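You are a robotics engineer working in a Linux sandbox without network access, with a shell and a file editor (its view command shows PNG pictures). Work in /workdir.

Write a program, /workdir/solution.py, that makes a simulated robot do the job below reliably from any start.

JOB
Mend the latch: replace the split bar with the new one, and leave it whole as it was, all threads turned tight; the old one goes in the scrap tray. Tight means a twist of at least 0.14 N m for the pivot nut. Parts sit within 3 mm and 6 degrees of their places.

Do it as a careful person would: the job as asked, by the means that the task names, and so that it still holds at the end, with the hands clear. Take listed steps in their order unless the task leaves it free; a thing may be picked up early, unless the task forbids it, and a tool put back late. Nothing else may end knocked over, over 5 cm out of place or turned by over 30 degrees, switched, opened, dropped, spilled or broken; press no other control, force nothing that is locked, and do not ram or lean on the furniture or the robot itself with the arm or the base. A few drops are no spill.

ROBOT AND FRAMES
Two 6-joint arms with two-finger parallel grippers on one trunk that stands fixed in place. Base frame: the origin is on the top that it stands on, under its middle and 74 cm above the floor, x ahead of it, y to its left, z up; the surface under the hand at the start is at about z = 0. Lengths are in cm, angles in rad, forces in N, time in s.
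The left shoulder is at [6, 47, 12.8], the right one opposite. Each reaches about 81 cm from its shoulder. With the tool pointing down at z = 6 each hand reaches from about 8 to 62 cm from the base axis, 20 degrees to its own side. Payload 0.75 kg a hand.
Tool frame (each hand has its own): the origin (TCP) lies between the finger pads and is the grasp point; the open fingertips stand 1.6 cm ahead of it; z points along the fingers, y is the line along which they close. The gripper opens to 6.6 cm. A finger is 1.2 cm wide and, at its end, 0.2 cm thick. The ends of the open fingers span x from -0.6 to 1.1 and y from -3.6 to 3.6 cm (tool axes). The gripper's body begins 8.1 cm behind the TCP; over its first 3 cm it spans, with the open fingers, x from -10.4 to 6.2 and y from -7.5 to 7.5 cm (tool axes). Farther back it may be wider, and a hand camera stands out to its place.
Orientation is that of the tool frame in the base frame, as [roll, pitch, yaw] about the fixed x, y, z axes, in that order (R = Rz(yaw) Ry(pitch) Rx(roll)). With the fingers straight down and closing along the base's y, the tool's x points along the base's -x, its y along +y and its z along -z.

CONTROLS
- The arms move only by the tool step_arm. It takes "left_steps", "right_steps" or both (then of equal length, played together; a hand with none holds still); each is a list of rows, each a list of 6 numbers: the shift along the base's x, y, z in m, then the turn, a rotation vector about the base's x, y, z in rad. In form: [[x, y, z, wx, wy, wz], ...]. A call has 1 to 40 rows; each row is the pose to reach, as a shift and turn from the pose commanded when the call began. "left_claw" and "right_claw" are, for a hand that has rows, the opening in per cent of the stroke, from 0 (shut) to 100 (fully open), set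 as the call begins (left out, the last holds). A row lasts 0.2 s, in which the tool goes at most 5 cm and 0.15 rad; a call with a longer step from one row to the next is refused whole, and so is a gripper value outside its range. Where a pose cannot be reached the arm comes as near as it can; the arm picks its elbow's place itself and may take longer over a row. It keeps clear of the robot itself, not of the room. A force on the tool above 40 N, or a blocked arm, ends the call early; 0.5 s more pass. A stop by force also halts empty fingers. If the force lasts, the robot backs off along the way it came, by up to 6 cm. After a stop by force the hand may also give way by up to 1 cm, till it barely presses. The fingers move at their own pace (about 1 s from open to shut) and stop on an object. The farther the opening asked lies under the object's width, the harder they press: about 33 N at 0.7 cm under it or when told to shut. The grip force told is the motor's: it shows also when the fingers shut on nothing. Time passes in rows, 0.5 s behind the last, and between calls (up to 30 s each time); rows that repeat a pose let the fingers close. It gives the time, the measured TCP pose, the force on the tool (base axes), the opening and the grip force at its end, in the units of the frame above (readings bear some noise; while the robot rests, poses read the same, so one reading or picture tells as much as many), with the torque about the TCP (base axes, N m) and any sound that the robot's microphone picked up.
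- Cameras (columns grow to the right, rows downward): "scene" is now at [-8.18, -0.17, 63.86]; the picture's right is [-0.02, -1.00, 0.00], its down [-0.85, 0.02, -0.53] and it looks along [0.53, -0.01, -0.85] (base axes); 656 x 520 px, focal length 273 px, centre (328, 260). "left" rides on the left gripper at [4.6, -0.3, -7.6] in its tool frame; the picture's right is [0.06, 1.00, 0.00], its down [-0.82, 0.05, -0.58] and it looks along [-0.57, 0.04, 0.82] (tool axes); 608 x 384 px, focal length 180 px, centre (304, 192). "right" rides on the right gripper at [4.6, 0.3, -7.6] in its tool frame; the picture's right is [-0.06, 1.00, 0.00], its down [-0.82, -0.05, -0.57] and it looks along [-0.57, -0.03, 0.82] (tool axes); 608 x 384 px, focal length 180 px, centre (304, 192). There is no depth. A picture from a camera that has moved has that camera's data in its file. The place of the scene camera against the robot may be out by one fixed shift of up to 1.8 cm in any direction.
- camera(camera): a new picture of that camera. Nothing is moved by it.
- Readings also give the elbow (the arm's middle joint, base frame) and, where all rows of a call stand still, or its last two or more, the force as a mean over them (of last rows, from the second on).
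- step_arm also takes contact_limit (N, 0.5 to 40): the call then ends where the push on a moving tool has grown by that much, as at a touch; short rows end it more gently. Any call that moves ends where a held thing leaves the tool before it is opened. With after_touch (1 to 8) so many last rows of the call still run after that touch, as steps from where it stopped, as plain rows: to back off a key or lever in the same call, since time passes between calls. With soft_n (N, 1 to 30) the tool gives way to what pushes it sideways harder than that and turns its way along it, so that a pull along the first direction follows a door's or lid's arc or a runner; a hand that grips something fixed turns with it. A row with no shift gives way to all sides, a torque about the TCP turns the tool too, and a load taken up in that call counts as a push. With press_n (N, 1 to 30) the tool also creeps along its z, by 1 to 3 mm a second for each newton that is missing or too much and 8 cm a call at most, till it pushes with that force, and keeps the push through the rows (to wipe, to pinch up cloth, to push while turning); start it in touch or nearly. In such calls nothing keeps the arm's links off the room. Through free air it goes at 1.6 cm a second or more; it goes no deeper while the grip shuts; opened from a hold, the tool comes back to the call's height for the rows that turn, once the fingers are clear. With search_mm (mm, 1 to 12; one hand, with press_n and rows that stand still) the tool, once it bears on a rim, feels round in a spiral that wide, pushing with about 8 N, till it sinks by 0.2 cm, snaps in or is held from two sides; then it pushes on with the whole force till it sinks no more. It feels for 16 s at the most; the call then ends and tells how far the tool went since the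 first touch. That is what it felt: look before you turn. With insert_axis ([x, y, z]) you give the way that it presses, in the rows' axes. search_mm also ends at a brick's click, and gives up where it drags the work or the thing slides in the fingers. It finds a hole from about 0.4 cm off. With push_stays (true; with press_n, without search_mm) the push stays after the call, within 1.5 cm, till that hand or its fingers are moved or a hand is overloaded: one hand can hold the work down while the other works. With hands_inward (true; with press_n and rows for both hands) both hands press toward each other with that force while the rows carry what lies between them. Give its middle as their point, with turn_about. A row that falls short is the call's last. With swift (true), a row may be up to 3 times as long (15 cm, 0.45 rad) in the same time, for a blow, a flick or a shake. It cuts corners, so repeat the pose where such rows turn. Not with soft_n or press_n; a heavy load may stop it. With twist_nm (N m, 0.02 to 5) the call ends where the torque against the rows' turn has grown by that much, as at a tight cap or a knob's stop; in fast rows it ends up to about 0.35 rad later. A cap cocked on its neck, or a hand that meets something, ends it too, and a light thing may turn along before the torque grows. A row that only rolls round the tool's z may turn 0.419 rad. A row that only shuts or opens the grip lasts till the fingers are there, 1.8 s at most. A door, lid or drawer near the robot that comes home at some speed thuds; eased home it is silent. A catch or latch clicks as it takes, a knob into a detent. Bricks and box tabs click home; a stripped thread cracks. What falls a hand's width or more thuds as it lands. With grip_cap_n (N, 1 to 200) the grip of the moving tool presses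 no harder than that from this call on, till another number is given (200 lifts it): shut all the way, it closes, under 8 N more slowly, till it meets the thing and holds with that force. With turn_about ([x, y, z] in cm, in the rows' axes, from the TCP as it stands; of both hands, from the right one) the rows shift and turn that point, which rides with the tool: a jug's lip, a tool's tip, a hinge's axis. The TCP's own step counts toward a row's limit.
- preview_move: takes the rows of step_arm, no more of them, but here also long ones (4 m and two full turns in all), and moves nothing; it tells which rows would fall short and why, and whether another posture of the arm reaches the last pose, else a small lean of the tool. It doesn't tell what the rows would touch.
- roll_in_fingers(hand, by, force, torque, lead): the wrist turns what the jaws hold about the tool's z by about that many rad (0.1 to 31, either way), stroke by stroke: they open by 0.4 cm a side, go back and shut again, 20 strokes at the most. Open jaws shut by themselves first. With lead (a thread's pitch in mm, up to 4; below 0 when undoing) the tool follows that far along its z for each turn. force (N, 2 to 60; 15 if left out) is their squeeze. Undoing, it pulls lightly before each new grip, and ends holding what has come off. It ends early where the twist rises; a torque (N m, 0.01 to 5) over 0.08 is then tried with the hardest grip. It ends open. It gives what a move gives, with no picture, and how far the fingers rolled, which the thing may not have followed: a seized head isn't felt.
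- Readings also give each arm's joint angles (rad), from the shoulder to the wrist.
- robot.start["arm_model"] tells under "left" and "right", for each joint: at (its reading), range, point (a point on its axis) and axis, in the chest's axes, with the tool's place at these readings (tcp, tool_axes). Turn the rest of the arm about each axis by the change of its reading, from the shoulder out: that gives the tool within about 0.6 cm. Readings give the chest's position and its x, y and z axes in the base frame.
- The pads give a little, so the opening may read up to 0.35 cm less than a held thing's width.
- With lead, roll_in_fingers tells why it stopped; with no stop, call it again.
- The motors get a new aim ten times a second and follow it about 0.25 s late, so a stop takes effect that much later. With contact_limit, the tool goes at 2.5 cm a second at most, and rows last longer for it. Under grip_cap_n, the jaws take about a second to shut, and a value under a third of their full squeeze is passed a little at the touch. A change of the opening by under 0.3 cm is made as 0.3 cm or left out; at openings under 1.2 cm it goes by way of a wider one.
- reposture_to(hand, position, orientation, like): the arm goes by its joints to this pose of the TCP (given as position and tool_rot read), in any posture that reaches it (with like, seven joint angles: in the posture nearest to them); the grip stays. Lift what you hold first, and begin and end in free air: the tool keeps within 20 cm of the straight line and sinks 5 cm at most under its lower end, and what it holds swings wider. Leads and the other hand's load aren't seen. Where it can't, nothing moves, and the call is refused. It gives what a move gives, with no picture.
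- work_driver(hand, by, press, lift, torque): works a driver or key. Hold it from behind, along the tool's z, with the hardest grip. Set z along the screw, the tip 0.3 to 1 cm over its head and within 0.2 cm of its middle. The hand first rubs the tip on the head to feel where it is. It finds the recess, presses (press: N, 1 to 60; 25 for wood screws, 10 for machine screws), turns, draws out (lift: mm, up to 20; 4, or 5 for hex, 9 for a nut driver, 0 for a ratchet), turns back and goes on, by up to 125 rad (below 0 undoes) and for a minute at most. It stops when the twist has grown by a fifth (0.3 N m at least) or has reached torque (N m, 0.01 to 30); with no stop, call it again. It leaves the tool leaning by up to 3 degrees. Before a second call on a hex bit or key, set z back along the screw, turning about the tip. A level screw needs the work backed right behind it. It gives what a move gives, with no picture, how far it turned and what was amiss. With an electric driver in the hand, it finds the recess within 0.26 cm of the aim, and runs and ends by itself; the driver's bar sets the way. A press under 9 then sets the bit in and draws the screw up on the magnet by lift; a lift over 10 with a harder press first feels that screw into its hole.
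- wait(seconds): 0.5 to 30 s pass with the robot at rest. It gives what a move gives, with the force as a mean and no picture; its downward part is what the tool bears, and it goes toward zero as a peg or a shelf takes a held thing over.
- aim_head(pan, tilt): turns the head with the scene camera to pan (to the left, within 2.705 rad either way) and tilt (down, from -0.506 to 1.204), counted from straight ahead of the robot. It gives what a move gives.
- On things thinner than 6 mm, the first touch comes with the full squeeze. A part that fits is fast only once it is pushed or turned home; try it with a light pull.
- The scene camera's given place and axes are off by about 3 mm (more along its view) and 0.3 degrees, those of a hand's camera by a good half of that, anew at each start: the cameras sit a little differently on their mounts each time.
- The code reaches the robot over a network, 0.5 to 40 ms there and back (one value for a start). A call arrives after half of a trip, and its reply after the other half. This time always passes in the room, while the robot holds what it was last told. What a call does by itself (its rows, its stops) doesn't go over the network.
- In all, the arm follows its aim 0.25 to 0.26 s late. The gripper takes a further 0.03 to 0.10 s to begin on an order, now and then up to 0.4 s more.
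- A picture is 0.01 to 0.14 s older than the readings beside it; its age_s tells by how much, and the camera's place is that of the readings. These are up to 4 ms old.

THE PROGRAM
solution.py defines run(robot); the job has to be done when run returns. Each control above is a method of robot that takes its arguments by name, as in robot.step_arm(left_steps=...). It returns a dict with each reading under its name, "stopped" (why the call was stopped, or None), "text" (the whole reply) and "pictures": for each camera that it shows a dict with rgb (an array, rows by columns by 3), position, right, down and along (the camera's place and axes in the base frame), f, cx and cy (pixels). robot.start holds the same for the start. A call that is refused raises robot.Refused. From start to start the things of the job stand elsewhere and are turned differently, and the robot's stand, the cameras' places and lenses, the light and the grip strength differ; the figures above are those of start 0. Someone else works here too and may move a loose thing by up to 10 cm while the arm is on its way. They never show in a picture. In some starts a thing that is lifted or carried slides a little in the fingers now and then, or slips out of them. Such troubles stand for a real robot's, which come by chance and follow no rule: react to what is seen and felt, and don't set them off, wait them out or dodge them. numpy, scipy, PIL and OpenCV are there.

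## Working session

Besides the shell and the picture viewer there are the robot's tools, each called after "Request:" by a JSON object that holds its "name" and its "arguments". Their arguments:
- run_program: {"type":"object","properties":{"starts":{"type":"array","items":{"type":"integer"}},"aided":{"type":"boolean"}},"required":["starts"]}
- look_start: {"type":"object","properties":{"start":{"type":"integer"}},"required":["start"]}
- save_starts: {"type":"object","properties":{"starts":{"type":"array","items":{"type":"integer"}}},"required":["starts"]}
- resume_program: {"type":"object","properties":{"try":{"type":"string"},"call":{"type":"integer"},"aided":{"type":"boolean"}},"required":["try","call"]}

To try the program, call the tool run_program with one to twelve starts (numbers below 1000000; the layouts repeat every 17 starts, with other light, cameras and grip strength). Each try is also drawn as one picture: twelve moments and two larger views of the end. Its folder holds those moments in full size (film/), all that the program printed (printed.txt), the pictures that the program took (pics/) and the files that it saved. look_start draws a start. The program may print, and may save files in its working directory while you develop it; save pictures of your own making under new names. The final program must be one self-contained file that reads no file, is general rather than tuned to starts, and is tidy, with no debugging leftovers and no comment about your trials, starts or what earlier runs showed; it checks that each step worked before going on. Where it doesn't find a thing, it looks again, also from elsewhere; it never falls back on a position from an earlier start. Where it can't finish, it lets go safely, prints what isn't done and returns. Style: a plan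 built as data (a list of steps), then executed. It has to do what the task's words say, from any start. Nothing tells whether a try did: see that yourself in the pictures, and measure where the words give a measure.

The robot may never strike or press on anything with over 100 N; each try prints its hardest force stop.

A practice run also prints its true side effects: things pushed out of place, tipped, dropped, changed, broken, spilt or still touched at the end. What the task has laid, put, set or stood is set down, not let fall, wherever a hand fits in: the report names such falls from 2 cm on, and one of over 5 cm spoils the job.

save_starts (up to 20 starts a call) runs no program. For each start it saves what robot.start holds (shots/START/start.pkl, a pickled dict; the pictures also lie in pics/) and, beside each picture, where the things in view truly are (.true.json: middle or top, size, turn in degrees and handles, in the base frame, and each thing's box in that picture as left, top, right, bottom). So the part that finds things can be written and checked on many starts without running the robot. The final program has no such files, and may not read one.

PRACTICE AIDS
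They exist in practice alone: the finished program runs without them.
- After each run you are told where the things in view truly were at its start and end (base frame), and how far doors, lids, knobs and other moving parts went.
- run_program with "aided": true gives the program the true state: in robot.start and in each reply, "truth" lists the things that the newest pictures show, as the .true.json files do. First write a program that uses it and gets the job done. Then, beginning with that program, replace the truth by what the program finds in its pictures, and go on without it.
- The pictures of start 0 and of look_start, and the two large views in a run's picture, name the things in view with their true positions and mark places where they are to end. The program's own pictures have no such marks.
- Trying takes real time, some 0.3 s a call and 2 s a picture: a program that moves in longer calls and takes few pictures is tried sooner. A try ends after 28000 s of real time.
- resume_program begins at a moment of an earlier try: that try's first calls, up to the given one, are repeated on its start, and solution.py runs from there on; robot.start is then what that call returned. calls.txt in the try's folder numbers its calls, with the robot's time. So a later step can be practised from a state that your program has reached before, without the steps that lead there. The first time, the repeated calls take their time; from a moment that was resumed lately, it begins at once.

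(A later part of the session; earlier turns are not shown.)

```bash
cd /workdir && ls -la . src dev runs && cat src/a_head.py && cat src/d_arms.py
```

```text
.:
total 76
drwxr-xr-x  9 agent agent  4096 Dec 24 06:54 .
drwxr-xr-x 22 root  root   4096 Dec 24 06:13 ..
drwxr-xr-x  2 agent agent  4096 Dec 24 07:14 dev
drwxr-xr-x  2 agent agent  4096 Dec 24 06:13 pics
drwxr-xr-x 11 agent agent  4096 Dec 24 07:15 runs
drwxr-xr-x 19 agent agent  4096 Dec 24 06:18 shots
-rw-r--r--  1 agent agent 40033 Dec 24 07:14 solution.py
drwxr-xr-x  2 agent agent  4096 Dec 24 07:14 src
drwxr-xr-x  3 agent agent  4096 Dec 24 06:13 start0
drwxr-xr-x  2 agent agent  4096 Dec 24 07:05 v

dev:
total 128
drwxr-xr-x 2 agent agent 4096 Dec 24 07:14 .
drwxr-xr-x 9 agent agent 4096 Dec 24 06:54 ..
-rw-r--r-- 1 agent agent 6806 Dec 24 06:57 ba.py
-rw-r--r-- 1 agent agent 9767 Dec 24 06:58 ba_poses.pkl
-rw-r--r-- 1 agent agent 8470 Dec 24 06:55 board_fits.pkl
-rw-r--r-- 1 agent agent  778 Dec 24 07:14 build.py
-rw-r--r-- 1 agent agent  831 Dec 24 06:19 e1.py
-rw-r--r-- 1 agent agent  498 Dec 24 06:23 e2.py
-rw-r--r-- 1 agent agent  850 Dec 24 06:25 e3.py
-rw-r--r-- 1 agent agent 1307 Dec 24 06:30 e4.py
-rw-r--r-- 1 agent agent 1184 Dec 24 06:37 e5.py
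-rw-r--r-- 1 agent agent 1703 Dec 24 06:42 e6.py
-rw-r--r-- 1 agent agent 1024 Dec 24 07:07 e7.py
-rw-r--r-- 1 agent agent 4082 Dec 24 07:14 harness.py
-rw-r--r-- 1 agent agent 1116 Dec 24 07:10 id.py
-rw-r--r-- 1 agent agent  838 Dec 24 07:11 id2.py
-rw-r--r-- 1 agent agent 2688 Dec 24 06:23 lib0.py
-rw-r--r-- 1 agent agent  757 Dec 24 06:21 mont.py
-rw-r--r-- 1 agent agent 1104 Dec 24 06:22 t1.py
-rw-r--r-- 1 agent agent 1738 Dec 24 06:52 t2.py
-rw-r--r-- 1 agent agent 1466 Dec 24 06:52 t3.py
-rw-r--r-- 1 agent agent 1360 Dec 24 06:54 t4.py
-rw-r--r-- 1 agent agent 1920 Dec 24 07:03 t5.py
-rw-r--r-- 1 agent agent  975 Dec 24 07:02 t6.py
-rw-r--r-- 1 agent agent 1217 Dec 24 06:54 vt.py
-rw-r--r-- 1 agent agent 1800 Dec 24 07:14 x1.py
-rw-r--r-- 1 agent agent  891 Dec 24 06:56 z1.py

runs:
total 44
drwxr-xr-x 11 agent agent 4096 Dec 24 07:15 .
drwxr-xr-x  9 agent agent 4096 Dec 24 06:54 ..
drwxr-xr-x  4 agent agent 4096 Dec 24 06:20 002_start0
drwxr-xr-x  4 agent agent 4096 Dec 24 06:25 003_start0
drwxr-xr-x  4 agent agent 4096 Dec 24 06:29 004_start0
drwxr-xr-x  4 agent agent 4096 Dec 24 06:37 005_start0
drwxr-xr-x  4 agent agent 4096 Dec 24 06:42 006_start0
drwxr-xr-x  4 agent agent 4096 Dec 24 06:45 007_start0
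drwxr-xr-x  4 agent agent 4096 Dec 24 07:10 008_start0
drwxr-xr-x  4 agent agent 4096 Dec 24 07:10 008_start1
drwxr-xr-x  4 agent agent 4096 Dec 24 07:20 009_start1

src:
total 52
drwxr-xr-x 2 agent agent  4096 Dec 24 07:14 .
drwxr-xr-x 9 agent agent  4096 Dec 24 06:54 ..
-rw-r--r-- 1 agent agent  1743 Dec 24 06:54 a_head.py
-rw-r--r-- 1 agent agent  4949 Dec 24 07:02 b_models.py
-rw-r--r-- 1 agent agent 13570 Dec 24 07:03 c_vision.py
-rw-r--r-- 1 agent agent  8110 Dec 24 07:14 d_arms.py
-rw-r--r-- 1 agent agent  5761 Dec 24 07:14 e_bench.py
"""Mend the door latch: swap the split bar for the new one.

Lengths are in cm and angles in rad. A pose is a 4x4 matrix in the base frame.
The arms' readings are too coarse for the fits, so solid models of the parts
are laid over the pictures: the latch board tells where a hand truly is, and a
part's outline tells how it lies on the bench or in the fingers.
"""
import cv2
import numpy as np
from scipy.spatial import ConvexHull
from scipy.spatial.transform import Rotation

DEG = np.pi / 180
UP = np.array([0.0, 0.0, 1.0])


# ---------------------------------------------------------------- poses

def pose(position=(0, 0, 0), rotation=None):
    result = np.eye(4)
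    result[:3, 3] = position
    if rotation is not None:
        result[:3, :3] = rotation
    return result


def rotation(vector):
    return Rotation.from_rotvec(vector).as_matrix()


def rotvec(matrix):
    return Rotation.from_matrix(matrix[:3, :3]).as_rotvec()


def flat(x, y, z=0.0, yaw=0.0):
    """An upright pose."""
    return pose((x, y, z), rotation(UP * yaw))


def inverse(frame):
    return pose(-frame[:3, :3].T @ frame[:3, 3], frame[:3, :3].T)


def apply(frame, points):
    return np.asarray(points, float) @ frame[:3, :3].T + frame[:3, 3]


def shifted(frame, shift):
    return pose(shift) @ frame


def turned(frame, vector, about):
    """The pose turned by a rotation vector about a point."""
    return pose(about, rotation(vector)) @ pose(-np.asarray(about, float)) @ frame


def heading(frame):
    return np.arctan2(frame[1, 0], frame[0, 0])


def tilt(frame):
    return np.arccos(np.clip(frame[2, 2], -1, 1))


def wrap(angle):
    return (angle + np.pi) % (2 * np.pi) - np.pi


def norm(vector):
    return float(np.linalg.norm(vector))


# ---------------------------------------------------------------- arms

JOINTS = [0, 1, 3, 4, 5, 6]
PLAY = np.array([0.0045, 0.011, 0.007, 0.0015, 0.002, 0.0045])  # lag of each joint under friction
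STROKE = 6.6
WRIST_LENGTH = 20.0
FULL_REACH = 58.5
ROLL_LIMIT = 2.85


class Mishap(Exception):
    """Something went otherwise than planned."""


def downward(x, y, z, yaw):
    """A tool pose with the fingers down; at yaw 0 the hand's camera is on the -x side."""
    return flat(x, y, z, yaw) @ pose(rotation=np.diag([-1.0, 1.0, -1.0]))


def difference(goal, start):
    return np.concatenate([goal[:3, 3] - start[:3, 3], rotvec(goal @ inverse(start))])


def displaced(frame, change):
    return pose(frame[:3, 3] + change[:3], rotation(change[3:]) @ frame[:3, :3])


class Hand:
    """One arm. Poses given to it are true ones: `error` leads from the read pose to the true."""

    def __init__(self, robot, name):
        self.robot, self.name = robot, name
        self.side = 1 if name == "left" else -1
        self.model = robot.start["arm_model"][name]
        self.chest = pose(robot.start["chest position"], np.transpose(robot.start["chest axes"]))
        self.shoulder = apply(self.chest, self.model["point"][1])
        self.note(robot.start)
        self.mount = inverse(self.read) @ Picture(robot.start["pictures"][name]).camera
        self.error = np.zeros(6)
        self.sighted = False
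        self.slack = np.zeros(6)
        self.held = self.hold = None

    def note(self, reply):
        self.read = pose(reply[self.name + "_position"],
                         Rotation.from_euler("xyz", reply[self.name + "_tool_rot"]).as_matrix())
        self.angles = np.array(reply[self.name + "_joint angles"])[JOINTS]
        self.width = reply[self.name + "_width"]
        self.force = np.array(reply[self.name + "_wrist_force"])
        self.torque = np.array(reply[self.name + "_ft_torque"])

    @property
    def tool(self):
        return displaced(self.read, self.error)

    def picture(self):
        picture = Picture(self.robot.camera(camera=self.name)["pictures"][self.name])
        self.read = picture.camera @ inverse(self.mount)
        picture.camera = self.tool @ self.mount
        return picture

    def fingers(self):
        return [(model, self.tool @ pose((0, side * self.width / 2, 0)))
                for side, model in FINGERS.items()]

    def kinematics(self, angles):
        """The tool's pose and the Jacobian at these joint angles."""
        frame, axes, points = self.chest, [], []
        for joint, angle in zip(JOINTS, angles):
            axis, point = np.array(self.model["axis"][joint]), self.model["point"][joint]
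            axes.append(frame[:3, :3] @ axis)
            points.append(apply(frame, point))
            frame = frame @ turned(np.eye(4), axis * (angle - self.model["at"][joint]), point)
        tool = frame @ pose(self.model["tcp"], np.transpose(self.model["tool_axes"]))
        return tool, np.hstack([np.cross(axes, tool[:3, 3] - points), axes]).T

    def bearing(self, point):
        return np.arctan2(*(point - self.shoulder)[1::-1])

    def roll(self, tool):
        """How far the wrist is turned from its middle at this pose, seen from above."""
        return wrap(heading(tool) - np.pi - self.bearing(tool[:3, 3]))

    def strain(self, tool):
        """Zero for an easy pose, over one for a pose out of reach."""
        stretch = norm(apply(displaced(tool, -self.error), (0, 0, -WRIST_LENGTH)) - self.shoulder)
        return max(0, 1 + (stretch - FULL_REACH) / 8, 1 + (abs(self.roll(tool)) - ROLL_LIMIT) / 0.2)

    def path(self, start, goal, pivot=(0, 0, 0), stride=2.5, swing=0.12):
        """Poses that take a point of the tool straight to its goal, within the wrist's range."""
        spin = (self.roll(goal) - self.roll(start)
                + self.bearing(goal[:3, 3]) - self.bearing(start[:3, 3]))
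        lean = rotvec(inverse(flat(0, 0, 0, spin)) @ goal @ inverse(start))
        origin = apply(start, pivot)
        shift = apply(goal, pivot) - origin
        angle = abs(spin) + norm(lean)
        count = int(max((norm(shift) + angle * norm(pivot)) / stride, angle / swing)) + 1
        return [shifted(turned(turned(start, lean * part, origin), UP * spin * part, origin),
                        shift * part) for part in np.arange(1, count + 1) / count]

    def command(self, rows, opening=None, **options):
        """Play rows of shifts and turns; tell whether they were stopped, and what was heard."""
        options[self.name + "_steps"] = (np.array(rows) / (100, 100, 100, 1, 1, 1)).tolist()
        if opening is not None:
            options[self.name + "_claw"] = float(np.clip(100 * opening / STROKE, 0, 100))
        reply = self.robot.step_arm(**options)
        self.note(reply)
        self.heard = " ".join(line for line in reply["text"].splitlines() if "heard" in line)
        if self.held and self.width < 1.2:
            raise Mishap(f"the {self.held} slipped out of the {self.name} hand")
        return reply["stopped"]

    def follow(self, path, opening=None, **options):
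        """Go through these poses, leading each joint by its play; tell why it stopped, if so."""
        while path:
            angles, slack = self.angles, self.slack
            model, jacobian = self.kinematics(angles)
            offset, aim = difference(self.read, model), displaced(self.read, jacobian @ (slack * PLAY))
            rows = []
            while path and len(rows) < 38 and not (rows and norm(rows[-1][3:]) > 2.8):
                goal, before = displaced(path.pop(0), -self.error), angles
                for _ in range(2):
                    change = np.linalg.solve(jacobian, difference(goal, displaced(model, offset)))
                    angles = angles + np.clip(change, -0.3, 0.3)
                    model, jacobian = self.kinematics(angles)
                slack = np.where(np.abs(angles - before) > 0.15 * PLAY, np.sign(angles - before), slack)
                rows.append(difference(displaced(goal, jacobian @ (slack * PLAY)), aim))
            rows = self.eased(rows)
            stopped = self.command(rows + rows[-1:], opening, **options)
            self.slack = np.zeros(6) if stopped else np.clip(slack + (angles - self.angles) / PLAY, -1, 1)
            if stopped:
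                return stopped
        return None

    @staticmethod
    def eased(rows):
        """The rows with any step that is too long for one row cut down to size."""
        result, last = [], np.eye(4)
        for row in rows:
            step = difference(displaced(np.eye(4), row), last)
            last = displaced(last, step / max(1, norm(step[:3]) / 4.8, norm(step[3:]) / 0.148))
            result.append(difference(last, np.eye(4)))
        return result

    def move(self, goal, opening=None, stride=2.5, **options):
        return self.follow(self.path(self.tool, goal, stride=stride), opening, **options)

    def settle(self, goal, tolerance=0.15):
        """Close in on a pose nearby; tell how far off the tool stays."""
        for attempt in range(6):
            miss = difference(goal, self.tool)
            off = max(norm(miss[:3]), 10 * norm(miss[3:]))
            if off < tolerance or attempt == 5:
                return off
            if self.move(goal):
                raise Mishap(f"the {self.name} hand met something")

    def jaws(self, opening, **options):
        self.command(np.zeros((1, 6)), opening, **options)

    def spin(self, angle, pace=0.4, **options):
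        """Turn the last joint alone, anticlockwise from above; tell why it stopped, if so."""
        jacobian = self.kinematics(self.angles)[1]
        axis = -displaced(self.read, jacobian @ (self.slack * PLAY))[:3, 2]
        calls = int(abs(angle) / min(3.0, 38 * pace)) + 1
        count = int(abs(angle) / calls / pace) + 1
        rows = [[0, 0, 0, *(axis * angle / calls * (k + 1) / count)] for k in range(count)]
        for _ in range(calls):
            stopped = self.command(rows, **options)
            if stopped:
                return stopped
        return None
```

```bash
cd /workdir && cat src/b_models.py && cat src/c_vision.py
```

```text
# ---------------------------------------------------------------- models

# Colours of level faces against the bench: log brightness, log red/green, log green/blue.
COLOURS = {
    "plank": (0.55, -0.06, -0.05),
    "walnut": (-0.2, 0.08, -0.05),
    "beech": (0.2, 0.12, 0.2),
    "dowel": (-0.15, 0.16, 0.25),
    "grey": (0.1, -0.11, -0.15),
    "steel": (0.3, -0.07, -0.08),
    "red": (-0.3, 0.62, -0.1),
    "finger": (-1.0, -0.09, -0.15),
}
SIDE_SHADE = np.array([-0.9, 0.04, 0.08])
CHANNEL_WEIGHT = np.array([1.0, 4.0, 4.0])


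class Solid:
    """A convex piece of a thing, with points spread along its edges."""

    def __init__(self, corners, colour, spacing=0.25, traced=True):
        self.corners = np.asarray(corners, float)
        self.colour = np.array(COLOURS[colour])
        hull = ConvexHull(self.corners)
        self.planes, face = np.unique(hull.equations.round(5), axis=0, return_inverse=True)
        self.centre = self.corners.mean(0)
        self.radius = np.linalg.norm(self.corners - self.centre, axis=1).max()
        rows = []
        for i, j in np.ndindex(hull.neighbors.shape if traced else (0, 0)):
            one, other = face[i], face[hull.neighbors[i, j]]
            if one < other:
                a, b = self.corners[np.delete(hull.simplices[i], j)]
                count = max(1, round(norm(b - a) / spacing))
                rows += [[*(a + (b - a) * (k + 0.5) / count), *((b - a) / count),
                          *self.planes[one, :3], *self.planes[other, :3]] for k in range(count)]
        self.edges = np.array(rows).reshape(-1, 4, 3)


def box(xs, ys, zs, colour, **options):
    return Solid([(x, y, z) for x in xs for y in ys for z in zs], colour, **options)


def lathe(x, y, profile, colour, sides=20, **options):
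    """An upright round piece; the profile lists (height, radius)."""
    angles = np.arange(sides) * 2 * np.pi / sides
    return Solid([(x + r * np.cos(a), y + r * np.sin(a), z) for z, r in profile for a in angles],
                 colour, **options)


class Model:
    """The solids of a thing, and dark seams on it as pairs of end points."""

    def __init__(self, solids, seams=()):
        self.solids = solids
        self.corners = np.vstack([solid.corners for solid in solids])
        rows = []
        for a, b in np.array(seams, float):
            count = round(norm(b - a) / 0.35)
            rows += [[a + (b - a) * (k + 0.5) / count, (b - a) / count] for k in range(count)]
        self.seams = np.array(rows).reshape(-1, 2, 3)


def bar_model(colour):
    return Model([box((-1.4, 1.4), (-25.5, 1.5), (0, 1.48), colour, spacing=0.35),
                  lathe(0, -10.4, [(1.48, 0.65), (2.2, 0.65)], colour, 12),
                  lathe(0, -10.4, [(2.2, 0.65), (3.3, 1.2), (4.0, 0.9)], colour)])


def tray_model():
    rim = [(x * 3.6 + 1.4 * np.cos(a), y * 13.6 + 1.4 * np.sin(a))
           for turn, (x, y) in enumerate(((1, 1), (-1, 1), (-1, -1), (1, -1)))
           for a in (turn + np.array([0, 0.5, 1])) * np.pi / 2]
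    walls = [Solid([(x * scale, y * scale, z) for x, y in (rim[k - 1], rim[k]) for z in (0, 3)
                    for scale in (1, 0.99)], "red", spacing=0.6) for k in range(len(rim))]
    return Model(walls + [Solid([(x, y, z) for x, y in rim for z in (0, 0.4)], "red", traced=False)])


# The board's origin is under the stud and the bars' in their holes; the latch points along -y.
MODELS = {
    "board": Model(
        [box((-7.47, 7.47), (-27, 5.5), (0, 2.2), "plank", spacing=0.35),
         box((-5.85, -1.42), (-25.8, -23.45), (2.2, 4.87), "walnut"),
         box((-5.85, 0.4), (-25.8, -23.45), (3.88, 4.87), "walnut"),
         lathe(-2.48, -16, [(2.2, 0.36), (3.35, 0.36)], "dowel", 12),
         lathe(3.72, -16, [(2.2, 0.36), (3.35, 0.36)], "dowel", 12),
         lathe(0, 0, [(2.2, 0.4), (4.7, 0.4)], "steel", 12, traced=False)],
        [((-7.3, y, 2.2), (7.3, y, 2.2)) for y in (-3.66, -12.86, -22.13)]),
    "tray": tray_model(),
    "old bar": bar_model("grey"),
    "new bar": bar_model("beech"),
    "staple": Model([box((-4.17, 4.17), (-1.18, 1.18), (1.7, 2.7), "walnut"),
                     box((-4.17, -2.0), (-1.18, 1.18), (0, 2.7), "walnut"),
                     box((2.1, 4.17), (-1.18, 1.18), (0, 2.7), "walnut")]),
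    "nut": Model([lathe(0, 0, [(0, 1.84), (0.35, 1.84)], "walnut", 32),
                  lathe(0, 0, [(0.35, 1.58), (2.1, 1.58), (2.5, 1.32)], "walnut", 32)]),
}

FINGER_OUTLINE = [(0.7, 0, 1.8), (-0.7, 0, 1.8), (0.7, 0.3, 1.8), (-0.7, 0.3, 1.8),
                  (-3.1, 0.6, -5.2), (-3.1, 3.0, -5.2), (2.1, 2.5, -3.6), (1.5, 0.5, -3.6)]
KNUCKLE_OUTLINE = [(x, y, z) for y in (0.6, 3.4) for x, z in
                   ((2.2, -3.4), (2.7, -4.5), (2.4, -5.8), (1.4, -7.5), (-2.6, -7.5), (-2.6, -5))]
FINGERS = {side: Model([Solid(np.array(outline) * (1, side, 1), "finger", traced=False)
                        for outline in (FINGER_OUTLINE, KNUCKLE_OUTLINE)]) for side in (-1, 1)}


# ---------------------------------------------------------------- vision

class Picture:
    """A picture and its camera, whose axes are right, down and along."""

    def __init__(self, data, camera=None):
        self.rgb = data["rgb"].astype(np.float32) + 6
        self.size = np.array(self.rgb.shape[1::-1])
        self.f = data["f"]
        self.middle = np.array([data["cx"], data["cy"]]) - 0.5
        axes = np.column_stack([data["right"], data["down"], data["along"]])
        self.camera = camera if camera is not None else pose(
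            data["position"], Rotation.from_matrix(axes).as_matrix())
        self.smooth = cv2.GaussianBlur(self.rgb, (0, 0), 0.8)
        self.cache = {}

    def project(self, points):
        local = (points - self.camera[:3, 3]) @ self.camera[:3, :3]
        depth = np.maximum(local[..., 2:], 0.5)
        return self.middle + self.f * local[..., :2] / depth, depth[..., 0]

    def rays(self, pixels):
        local = np.column_stack([(pixels - self.middle) / self.f, np.ones(len(pixels))])
        return local @ self.camera[:3, :3].T

    def inside(self, pixels, margin=4):
        return np.all((pixels > margin) & (pixels < self.size - 1 - margin), axis=-1)

    def slopes(self, blur):
        """Colour gradients and a dark-line response, about one for a unit step."""
        if blur not in self.cache:
            colours = cv2.GaussianBlur(tones(self.smooth), (0, 0), blur)
            gain = 2.5 * np.hypot(blur, 1.2)
            slopes = [cv2.Sobel(colours, cv2.CV_32F, *order, ksize=3) * (gain / 8)
                      for order in ((1, 0), (0, 1))]
            line = cv2.Laplacian(colours[..., 0], cv2.CV_32F) * (gain ** 3 / 6)
            self.cache[blur] = np.dstack(slopes + [line])
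        return self.cache[blur]


def tones(rgb):
    red, green, blue = np.moveaxis(np.log(rgb), -1, 0)
    return np.stack([(red + green + blue) / 3, red - green, green - blue], -1)


def sample(image, pixels):
    grid = pixels.astype(np.float32)
    return cv2.remap(image, grid[..., 0], grid[..., 1], cv2.INTER_LINEAR,
                     borderMode=cv2.BORDER_REPLICATE)


def cast(picture, pixels, things):
    """Depth and expected colour at these pixels; things are (model, pose) pairs."""
    rays = picture.rays(pixels)
    depths = np.full(len(rays), np.inf)
    colours = np.zeros((len(rays), 3))
    for model, place in things:
        origin = apply(inverse(place), picture.camera[:3, 3])
        local = rays @ place[:3, :3]
        units = local / np.linalg.norm(local, axis=1, keepdims=True)
        for solid in model.solids:
            offset = solid.centre - origin
            near = np.flatnonzero(offset @ offset - (units @ offset) ** 2 < solid.radius ** 2)
            if not len(near):
                continue
            rate = local[near] @ solid.planes[:, :3].T
            rate[np.abs(rate) < 1e-9] = 1e-9
            reach = -(solid.planes[:, :3] @ origin + solid.planes[:, 3]) / rate
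            entries = np.where(rate < 0, reach, -np.inf)
            entry, leave = entries.max(1), np.where(rate > 0, reach, np.inf).min(1)
            hit = (entry < leave) & (entry > 0) & (entry < depths[near])
            upward = solid.planes[entries.argmax(1)[hit], :3] @ place[2, :3]
            depths[near[hit]] = entry[hit]
            colours[near[hit]] = solid.colour + np.outer(1 - np.maximum(upward, 0), SIDE_SHADE)
    return depths, colours


class Outline:
    """The visible edge points of a thing, each with the colour step expected across it."""

    def __init__(self, picture, model, place, others):
        eye = apply(inverse(place), picture.camera[:3, 3])
        edges = np.concatenate([solid.edges for solid in model.solids])
        facing = np.einsum("nkj,nj->nk", edges[:, 2:], eye - edges[:, 0]) > 0
        sharp = np.einsum("nj,nj->n", edges[:, 2], edges[:, 3]) < 0.5
        keep = (facing[:, 0] != facing[:, 1]) | (facing.all(1) & sharp)
        local = np.concatenate([edges[keep, :2], model.seams])
        seam = np.arange(len(local)) >= keep.sum()
        points = apply(place, local[:, 0])
        pixels, depth = picture.project(points)
        along = picture.project(apply(place, local.sum(1)))[0] - pixels
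        length = np.linalg.norm(along, axis=1) + 1e-9
        normal = along[:, ::-1] * (1, -1) / length[:, None]
        offsets = np.array([-5.0, -1.5, 1.5, 5.0])
        probes = pixels + offsets[:, None, None] * normal
        depths, colours = cast(picture, probes.reshape(-1, 2), [(model, place)] + others)
        depths, colours = depths.reshape(4, -1), colours.reshape(4, -1, 3)
        slack = 0.15 + np.abs(offsets)[:, None] * 3 * depth / picture.f
        step = (colours[2] - colours[1]) * CHANNEL_WEIGHT
        contrast = np.linalg.norm(step, axis=1)
        keep = (picture.inside(pixels) & (depth > 1) & np.all(depths > depth - slack, axis=0)
                & np.where(seam, contrast < 0.6, contrast > 0.25))
        self.local, self.points, self.normal = local[keep, 0], points[keep], normal[keep]
        self.seam = seam[keep]
        self.weight = np.minimum(length[keep] / 5, 1)
        self.direction = step[keep] * CHANNEL_WEIGHT / np.maximum(contrast[keep, None], 0.25)
        self.direction[self.seam] = (1, 0, 0)
        self.contrast = np.where(seam, 0.3, np.clip(0.5 * contrast, 0.2, 0.35))[keep]

    def scores(self, picture, points, blur):
        """How well the picture bears out each of many placings of the points."""
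        pixels = picture.project(points)[0]
        index = np.clip(np.rint(pixels), 0, picture.size - 1).astype(int)
        wanted = np.column_stack([self.direction * self.normal[:, :1],
                                  self.direction * self.normal[:, 1:], np.zeros(len(self.seam))])
        wanted[self.seam] = (0, 0, 0, 0, 0, 0, 1)
        found = np.einsum("hnk,nk->hn", picture.slopes(blur)[index[..., 1], index[..., 0]],
                          (wanted / self.contrast[:, None]).astype(np.float32))
        found = np.tanh(np.maximum(found, -0.3)) * picture.inside(pixels, 0)
        return found @ self.weight / self.weight.sum()

    def measure(self, picture, pixels, reach):
        """The distance from each pixel to its edge along the normal, and that edge's strength."""
        offsets = np.arange(-reach - 2.5, reach + 2.6, 0.5)
        tangent = self.normal[:, ::-1] * (1, -1)
        line = pixels[:, None] + offsets[:, None] * self.normal[:, None]
        profile = sum(sample(picture.smooth, line + k * tangent[:, None]) for k in (-1.5, 0, 1.5))
        red, green, blue = np.moveaxis(profile / profile.mean(1, keepdims=True), -1, 0)
        profile = np.einsum("knm,nk->nm", np.array([(red + green + blue) / 3, red - green,
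                                                    green - blue]), self.direction)
        response = np.where(self.seam[:, None],
                            (profile[:, :-8] + profile[:, 8:] - 2 * profile[:, 4:-4]),
                            (profile[:, 6:-2] - profile[:, 2:-6]) * 1.7) / self.contrast[:, None]
        before, middle, after = response[:, :-2], response[:, 1:-1], response[:, 2:]
        offsets = offsets[5:-5]
        merit = np.tanh(middle / 1.5) * np.exp(-0.5 * (offsets / reach) ** 2)
        merit[(middle < before) | (middle < after)] = 0
        rows, best = np.arange(len(pixels)), merit.argmax(1)
        before, middle, after = before[rows, best], middle[rows, best], after[rows, best]
        nudge = 0.25 * (after - before) / np.maximum(2 * middle - before - after, 1e-6)
        strength = np.where(merit[rows, best] > 0, np.clip((middle - 0.25) / 0.5, 0, 1), 0)
        return offsets[best] + np.clip(nudge, -0.5, 0.5), strength


class Fit:
    """A thing's pose in a picture. Support is the share of its outline that was found."""

    def __init__(self, place, support=0.0, extent=0.0, spread=None):
        self.pose, self.support, self.extent, self.spread = place, support, extent, spread


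def fit(picture, model, guess, pivot, spread, others=(), carried=(), search=True):
    """Lay a model over a picture.

    The guess may be off by `spread`: shifts along and turns about the axes of
    the pose `pivot`. `others` stay where they are; `carried` move with the model.
    """
    spread = np.asarray(spread, float)

    def motion(change):
        return pivot @ pose(change[:3], rotation(change[3:])) @ inverse(pivot)

    def trace(change):
        move = motion(change)
        return Outline(picture, model, move @ guess,
                       list(others) + [(thing, move @ place) for thing, place in carried])

    def placings(outline, changes):
        points = apply(inverse(pivot) @ guess, outline.local)
        moved = points @ rotation(changes[:, 3:]).transpose(0, 2, 1) + changes[:, None, :3]
        return apply(pivot, moved)

    def refine(change, reaches):
        for reach in reaches:
            outline = trace(change)
            if outline.weight.sum() < 4:
                return Fit(guess), -1.0
            nudged = change + np.vstack([np.zeros(6), np.eye(6) * 1e-4])
            pixels = picture.project(placings(outline, nudged))[0]
            slope = np.einsum("knj,nj->nk", pixels[1:] - pixels[0], outline.normal) / 1e-4
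            distance, strength = outline.measure(picture, pixels[0], reach)
            step = np.zeros(6)
            for scale in (reach, reach / 2, reach / 3, reach / 4):
                miss = distance - slope @ step
                weight = outline.weight * strength / (1 + (miss / scale) ** 2) ** 2 / 1.5
                certainty = slope.T @ (slope * weight[:, None]) + np.diag(spread ** -2)
                step = np.linalg.solve(certainty, slope.T @ (weight * distance) - change / spread ** 2)
            change = change + step
        found = outline.weight @ (strength * np.exp(-(miss / 1.5) ** 4))
        result = Fit(motion(change) @ guess, found / outline.weight.sum(), found,
                     np.sqrt(np.diag(np.linalg.inv(certainty))))
        result.change = change; result.debug = (outline, pixels[0], distance, strength, miss)
        return result, result.support - 0.004 * np.sum((change / spread) ** 2)

    starts = [np.zeros(6)]
    outline = trace(starts[0])
    if search and outline.weight.sum() >= 4:
        random = np.random.default_rng(0)
        changes = random.normal(size=(1500, 6)) * spread
        for blur, width in ((5, 0.4), (3.5, 0.2), (2, 0.1), (1, 0)):
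            scores = (outline.scores(picture, placings(outline, changes), blur)
                      - 0.004 * np.sum((changes / spread) ** 2, axis=1))
            best = changes[np.argsort(-scores)[:25]]
            changes = np.vstack([best, np.repeat(best, 30, axis=0)
                                 + random.normal(size=(750, 6)) * spread * width])
        starts.append(best[0])
    return max((refine(start, (6, 4, 3, 2.5)) for start in starts), key=lambda pair: pair[1])[0]



CELL = 0.45
BENCH = np.stack(np.meshgrid(np.arange(-4, 62, CELL), np.arange(-62, 48, CELL), indexing="ij"), -1)


def candidates(picture, model, resting, others, carried, count):
    """The best matches of a thing's drawing with the bench seen from above, as (x, y, yaw).

    `resting` is the thing's pose when it lies centred on the origin.
    """
    def plane(points):
        return picture.project(np.dstack([points, np.full(points.shape[:2], 2.0)]))

    def total(image, kernel):
        return cv2.filter2D(image, -1, kernel, borderType=cv2.BORDER_CONSTANT)

    pixels, depth = plane(BENCH)
    seen = picture.inside(pixels) & (depth > 1)
    if seen.sum() < 500:
        return
    colours = tones(sample(picture.smooth, pixels))
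    colours -= cast(picture, pixels.reshape(-1, 2), others)[1].reshape(colours.shape)
    colours = (colours - np.median(colours[seen], axis=0)) * seen[..., None] * CHANNEL_WEIGHT
    layers = np.moveaxis(colours, -1, 0).astype(np.float32)
    energy = np.sum(layers ** 2, axis=0)

    half = np.abs(apply(resting, model.corners)).max(0)[:2]
    reach = int(norm(half + 2) / CELL)
    offsets = np.moveaxis(np.mgrid[-reach:reach + 1, -reach:reach + 1], 0, -1) * CELL
    middle = np.average(BENCH[seen], axis=0, weights=depth[seen] ** -2)
    middle = middle if norm(middle - (28, 0)) > 25 else np.array([28.0, 0.0])
    yaws = np.linspace(0, 2 * np.pi, 4 * int(np.clip(1.3 * half.max(), 3, 15)), endpoint=False)
    scores = []
    for yaw in yaws:
        window = (np.abs(offsets @ flat(0, 0, 0, yaw)[:2, :2]) < half + 2).all(-1)
        place = flat(*middle, 0, yaw) @ resting
        things = [(model, place)] + [(thing, place @ seat) for thing, seat in carried]
        drawing = np.zeros(window.shape + (3,))
        drawing[window] = cast(picture, plane(middle + offsets)[0][window], things)[1]
        drawing = cv2.GaussianBlur(drawing * CHANNEL_WEIGHT, (0, 0), 1)
        drawing = (drawing - drawing[window].mean(0)) * window[..., None]
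        mean = window / window.sum()
        spread = total(energy, mean) - sum(total(layer, mean) ** 2 for layer in layers)
        match = sum(total(layer, drawing[..., k] / window.sum()) for k, layer in enumerate(layers))
        scores.append(2 * match / (spread + np.sum(drawing ** 2) / window.sum()))
    best, choice = np.max(scores, axis=0), np.argmax(scores, axis=0)
    for _ in range(count):
        cell = np.unravel_index(best.argmax(), best.shape)
        if best[cell] < 0.1:
            return
        yield (*BENCH[cell], yaws[choice[cell]], best[cell])
        best[np.linalg.norm(BENCH - BENCH[cell], axis=-1) < max(half.max() / 2, 2.5)] = 0
```

```bash
cd /workdir && cat src/e_bench.py && cat dev/x1.py && cat dev/harness.py && cat dev/build.py
```

```text
# ---------------------------------------------------------------- the bench and what lies on it

SEATS = {"old bar": flat(0, 0, 2.2), "new bar": flat(0, 0, 2.2),
         "staple": flat(0.62, -16, 2.2), "nut": flat(0, 0, 3.68)}
WIDTHS = {"old bar": 2.8, "new bar": 2.8, "staple": 2.4, "nut": 3.0}
BOARD_TOP = 2.2
TRAVEL_HEIGHT = 11.0


def middle(name):
    """The pose of the middle of a thing's underside, in its own frame."""
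    corners = MODELS[name].corners
    return flat(*(corners.min(0) + corners.max(0))[:2] / 2)


def spreads(shift, rise, lean, yaw):
    return (shift, shift, rise, lean * DEG, lean * DEG, yaw * DEG)


class Bench:
    """Where things are believed to be, and the looking that keeps the belief true."""

    def __init__(self, robot):
        self.robot = robot
        self.hands = [Hand(robot, "left"), Hand(robot, "right")]
        self.places = {}
        self.fitted = {"old bar", "staple", "nut"}
        self.scene_error = np.eye(4)

    def place(self, name):
        for hand in self.hands:
            if hand.held == name:
                return hand.tool @ hand.hold
        return self.places[name]

    def on_board(self, place):
        """A pose in the board's frame."""
        return inverse(self.places["board"]) @ place

    def things(self, *but):
        return [(MODELS[name], self.place(name)) for name in self.places if name not in but]

    def park(self, hand):
        goal = downward(24, 36 * hand.side, 25, 0)
        if norm(difference(goal, hand.tool)[:3]) > 4:
            above = shifted(hand.tool, UP * np.clip(25 - hand.tool[2, 3], 0, 8))
            if hand.follow(hand.path(hand.tool, above) + hand.path(above, goal, stride=4)):
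                raise Mishap(f"the {hand.name} hand met something on its way back")

    def travel(self, hand, goal, opening=None):
        """Take the empty hand up, across and down to a pose, with the other one out of the way."""
        for other in self.hands:
            if other is not hand:
                self.park(other)
        corners = [hand.tool] + [shifted(frame, UP * max(0, TRAVEL_HEIGHT - frame[2, 3]))
                                 for frame in (hand.tool, goal)] + [goal]
        path = [frame for a, b in zip(corners, corners[1:]) for frame in hand.path(a, b, stride=3.5)]
        if hand.follow(path, opening):
            raise Mishap(f"the {hand.name} hand met something on its way")

    def sight_board(self, hand, picture):
        """Learn from the board where the hand truly is; tell whether the board was seen."""
        board = self.places["board"]
        spread = spreads(0.35, 0.3, 1.2, 1.2) if hand.sighted else spreads(1.0, 0.8, 3, 3)
        with_hand = hand.fingers() + ([(MODELS[hand.held], self.place(hand.held))] if hand.held else [])
        found = fit(picture, MODELS["board"], board, pose(hand.tool[:3, 3]), spread,
                    with_hand, self.things("board", hand.held))
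        if found.support < 0.7 or found.extent < 50:
            return False
        hand.error = difference(board @ inverse(found.pose) @ hand.tool, hand.read)
        hand.sighted = True
        picture.camera = hand.tool @ hand.mount
        return True

    def sight_held(self, hand, picture):
        """Learn how the held part lies in the fingers; tell whether it was seen."""
        found = fit(picture, MODELS[hand.held], self.place(hand.held), hand.tool,
                    (0.35, 0.12, 0.25, 1 * DEG, 4 * DEG, 1 * DEG),
                    hand.fingers() + self.things(hand.held))
        if found.support < 0.55:
            return False
        hand.hold = inverse(hand.tool) @ found.pose
        return True

    def sight_part(self, hand, picture, name, spread):
        """Learn where a part lies that the hand is over; tell whether it was seen."""
        guess = self.places[name]
        pivot = guess @ middle(name)
        found = fit(picture, MODELS[name], guess, pivot, spread, hand.fingers() + self.things(name))
        if found.support < 0.55:
            return False
        self.places[name] = found.pose
        return True

    def best_match(self, picture, name, hand=None):
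        """The likeliest pose of a thing anywhere in a picture."""
        model, resting = MODELS[name], inverse(middle(name))
        others = self.things(name) + (hand.fingers() if hand else [])
        riders = [(MODELS[part], SEATS[part]) for part in sorted(self.fitted) if name == "board"]
        best = Fit(None)
        for x, y, yaw, _ in candidates(picture, model, resting, others, riders, 2):
            for turn in (0, np.pi):
                pivot = flat(x, y, 0, yaw + turn)
                guess = pivot @ resting
                found = fit(picture, model, guess, pivot,
                            spreads(1, 1 if name == "board" else 0.2, 0.4, 2), others,
                            [(part, guess @ seat) for part, seat in riders])
                best = max(best, found, key=lambda one: one.support)
        return best

    def overview(self):
        picture = Picture(self.robot.camera(camera="scene")["pictures"]["scene"])
        picture.camera = self.scene_error @ picture.camera
        return picture

    def survey(self):
        for hand in self.hands:
            self.park(hand)
        self.robot.aim_head(pan=0.0, tilt=1.0)
        picture = self.overview()
        seen = self.best_match(picture, "board").pose
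        board = flat(*seen[:2, 3], 0, heading(seen))
        self.scene_error = pose(-UP * seen[2, 3])
        picture.camera = self.scene_error @ picture.camera
        self.places = {"board": board, **{name: board @ SEATS[name] for name in sorted(self.fitted)}}
        for name in ("tray", "new bar"):
            self.places[name] = self.best_match(picture, name).pose
def run(robot):
    b = open_bench(robot, STATE)
    b.survey()
    nut = b.places['nut']
    h = min(b.hands, key=lambda h: h.strain(nut @ downward(0, 0, 2.3, 0)))
    b.travel(h, nut @ downward(0, -4, 10, -np.pi/2), 5.0)
    print(b.sight_board(h, h.picture()), h.error[:3], h.error[3:]/DEG)
    yaw = h.bearing(nut[:3, 3]) - 2.75
    b.travel(h, downward(*nut[:2, 3], 9.5, yaw))
    print('off', h.settle(downward(*nut[:2, 3], 9.5, yaw)))
    p = h.picture(); print(b.sight_board(h, p), h.error[:3], h.error[3:]/DEG); b.sight_part(h, p, 'nut', spreads(.15, .4, 1, 1))
    g = downward(*nut[:2, 3], 6.0, yaw)
    print('off', h.settle(g, .12))
    p = h.picture(); print(b.sight_board(h, p), h.error[:3], h.error[3:]/DEG); b.sight_part(h, p, 'nut', spreads(.15, .4, 1, 1))
    print('off', h.settle(g, .12))
    h.jaws(0)
    save_state(b, 'gripped')
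    # the torque needed to undo
    for k in range(6): h.spin(.04, .02)
    h.spin(5.5 - .24)
    print('miss', difference(g, h.tool))
    z = np.zeros((5, 6))
    h.command(z, press_n=4, insert_axis=[0, 0, 1])
    h.command(z[:2])
    h.jaws(4.6); h.spin(-5.5)
    print('miss', difference(g, h.tool))
    print('off', h.settle(g, .15))
    h.jaws(0)
    save_state(b, 'second')
    for k in range(8):
        h.spin(5.5)
        print('miss', difference(g, h.tool))
        z0 = h.tool[2, 3]
        h.command(z, press_n=4, insert_axis=[0, 0, 1])
        print('rise', h.tool[2, 3] - z0)
        if h.tool[2, 3] - z0 > 1: break
        h.settle(g, .3)
        h.jaws(4.6); h.spin(-5.5)
        g = shifted(g, UP * .11)
        print('off', h.settle(g, .15))
        p = h.picture(); b.sight_board(h, p); b.sight_part(h, p, 'nut', spreads(.15, .4, 1, 1))
        h.jaws(0)
        save_state(b, 'stroke')
    h.picture()
    save_state(b, 'end')

# ================= development harness (not part of the final program)
import pickle as _pk, time as _time, os as _os
np.set_printoptions(precision=2, suppress=True, linewidth=200)
class Spy:
    def __init__(s, robot, start=None, n=0):
        s._r = robot; s.start = start or robot.start; s.Refused = robot.Refused; s.n = n; s.truth = []; s.last = dict(robot.start); s.shots = 0
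    def __getattr__(s, name):
        f = getattr(s._r, name)
        def call(**kw):
            rep = f(**kw); s.n += 1
            s.last.update({k: v for k, v in rep.items() if k != 'pictures'})
            if name == 'camera':
                s.truth = rep.get('truth', []); s.shots += 1
                tr = ' '.join('%s%s y%s t%s' % (t['name'].split()[-1] if 'bar' not in t['name'] else t['name'], t['centre'], t['yaw'], t.get('tilt')) for t in s.truth if t['name'] in ('split bar', 'new bar', 'latch staple', 'pivot nut'))
                print('#%d camera %s %s' % (s.n, kw['camera'], tr))
                d = dict(s.last); d['pictures'] = rep['pictures']; d['truth'] = s.truth
                if KEEP: _pk.dump(d, open('shot_%03d.pkl' % s.n, 'wb'))
                return rep
            h = 'left' if 'left_steps' in kw or kw.get('hand') == 'left' else 'right'
            rows = kw.get(h + '_steps')
            extra = {k: v for k, v in kw.items() if not k.endswith('_steps')}
            txt = [l for l in rep['text'].split('\n') if not l.startswith(('t:', 'left', 'right', 'chest', 'head'))]
            print('#%d %s t%.0f' % (s.n, h[0] if name == 'step_arm' else name, rep.get('t', 0)), ('%dx%s' % (len(rows), np.array(rows[-1]) * (100, 100, 100, 1, 1, 1))) if rows else '', extra or '',
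                  'p', rep.get(h + '_position'), 'r', rep.get(h + '_tool_rot'), 'F', rep.get(h + '_wrist_force'), 'T', rep.get(h + '_ft_torque'), 'w', rep.get(h + '_width'), [t[:150] for t in txt] or '')
            return rep
        return call
KEEP = True
SPY = None
_fit = fit
def _draw(pic, r, sc=1.5):
    im = cv2.resize(np.clip(pic.rgb[..., ::-1] - 6, 0, 255).astype('u1'), None, fx=sc, fy=sc, interpolation=cv2.INTER_CUBIC)
    if hasattr(r, 'debug'):
        o, px, dist, st, miss = r.debug
        for p, n, d, s, m in zip(px, o.normal, dist, st, miss):
            q = (p + n * (d - m) + .5) * sc - .5
            cv2.circle(im, tuple((q * 16).astype(int)), 16, (0, 255, 0) if s > .5 and abs(m) < 1 else ((0, 0, 255) if s <= .5 else (255, 0, 255)), -1, cv2.LINE_AA, 4)
    return im
_count = [0]
def fit(picture, model, guess, pivot, spread, others=(), carried=(), **kw):
    r = _fit(picture, model, guess, pivot, spread, others, carried, **kw)
    name = [k for k, m in MODELS.items() if m is model][0]
    _count[0] += 1
    c = r.pose @ middle(name) if name != 'board' else r.pose
    print('     fit%d %s sup %.2f ext %.0f at %s yaw %.1f tilt %.1f change %s %s' % (_count[0], name, r.support, r.extent, c[:3, 3], heading(c) / DEG, tilt(c) / DEG, getattr(r, 'change', np.zeros(6))[:3], getattr(r, 'change', np.zeros(6))[3:] / DEG))
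    if KEEP:
        cv2.imwrite('fit_%03d.jpg' % _count[0], _draw(picture, r))
        mn = lambda things: [([k for k, m in {**MODELS, **FINGERS}.items() if m is t][0], p) for t, p in things]
        _pk.dump((SPY.n, picture.camera, name, guess, pivot, spread, mn(others), mn(carried)), open('fit_%03d.pkl' % _count[0], 'wb'))
    return r
def save_state(b, tag):
    st = dict(start={k: v for k, v in SPY.start.items()}, last=dict(SPY.last), n=SPY.n, bench={k: v for k, v in b.__dict__.items() if k not in ('robot', 'hands')},
              hands=[{k: v for k, v in h.__dict__.items() if k != 'robot'} for h in b.hands])
    _pk.dump(st, open('state_%03d.pkl' % SPY.n, 'wb')); print('=== state', SPY.n, tag)
def open_bench(robot, state=None):
    global SPY
    if state is None:
        SPY = Spy(robot); return Bench(SPY)
    st = _pk.loads(state)
    SPY = Spy(robot, st['start'], st['n']); SPY.last = st['last']
    b = Bench(SPY); b.__dict__.update(st['bench'])
    for h, d in zip(b.hands, st['hands']): h.__dict__.update(d)
    return b
"""build.py [script] [state.pkl]: concatenate src + harness + script into solution.py; 'final' leaves the harness out"""
import sys, glob, re, base64, pickle, zlib
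src = '\n'.join(open(f).read() for f in sorted(glob.glob('/workdir/src/*.py')))
if sys.argv[1] == 'final':
    src = ''.join(l for l in src.splitlines(True) if 'result.debug' not in l)
else:
    state = 'None'
    if len(sys.argv) > 2:
        st = pickle.load(open(sys.argv[2], 'rb'))
        for p in st['start']['pictures'].values(): p['rgb'] = p['rgb'][:8, :8].copy()
        state = "__import__('base64').b64decode(%r)" % base64.b64encode(pickle.dumps(st))
    src += open('/workdir/dev/harness.py').read() + '\nSTATE = ' + state + '\n' + open(sys.argv[1]).read()
open('/workdir/solution.py', 'w').write(src)
```

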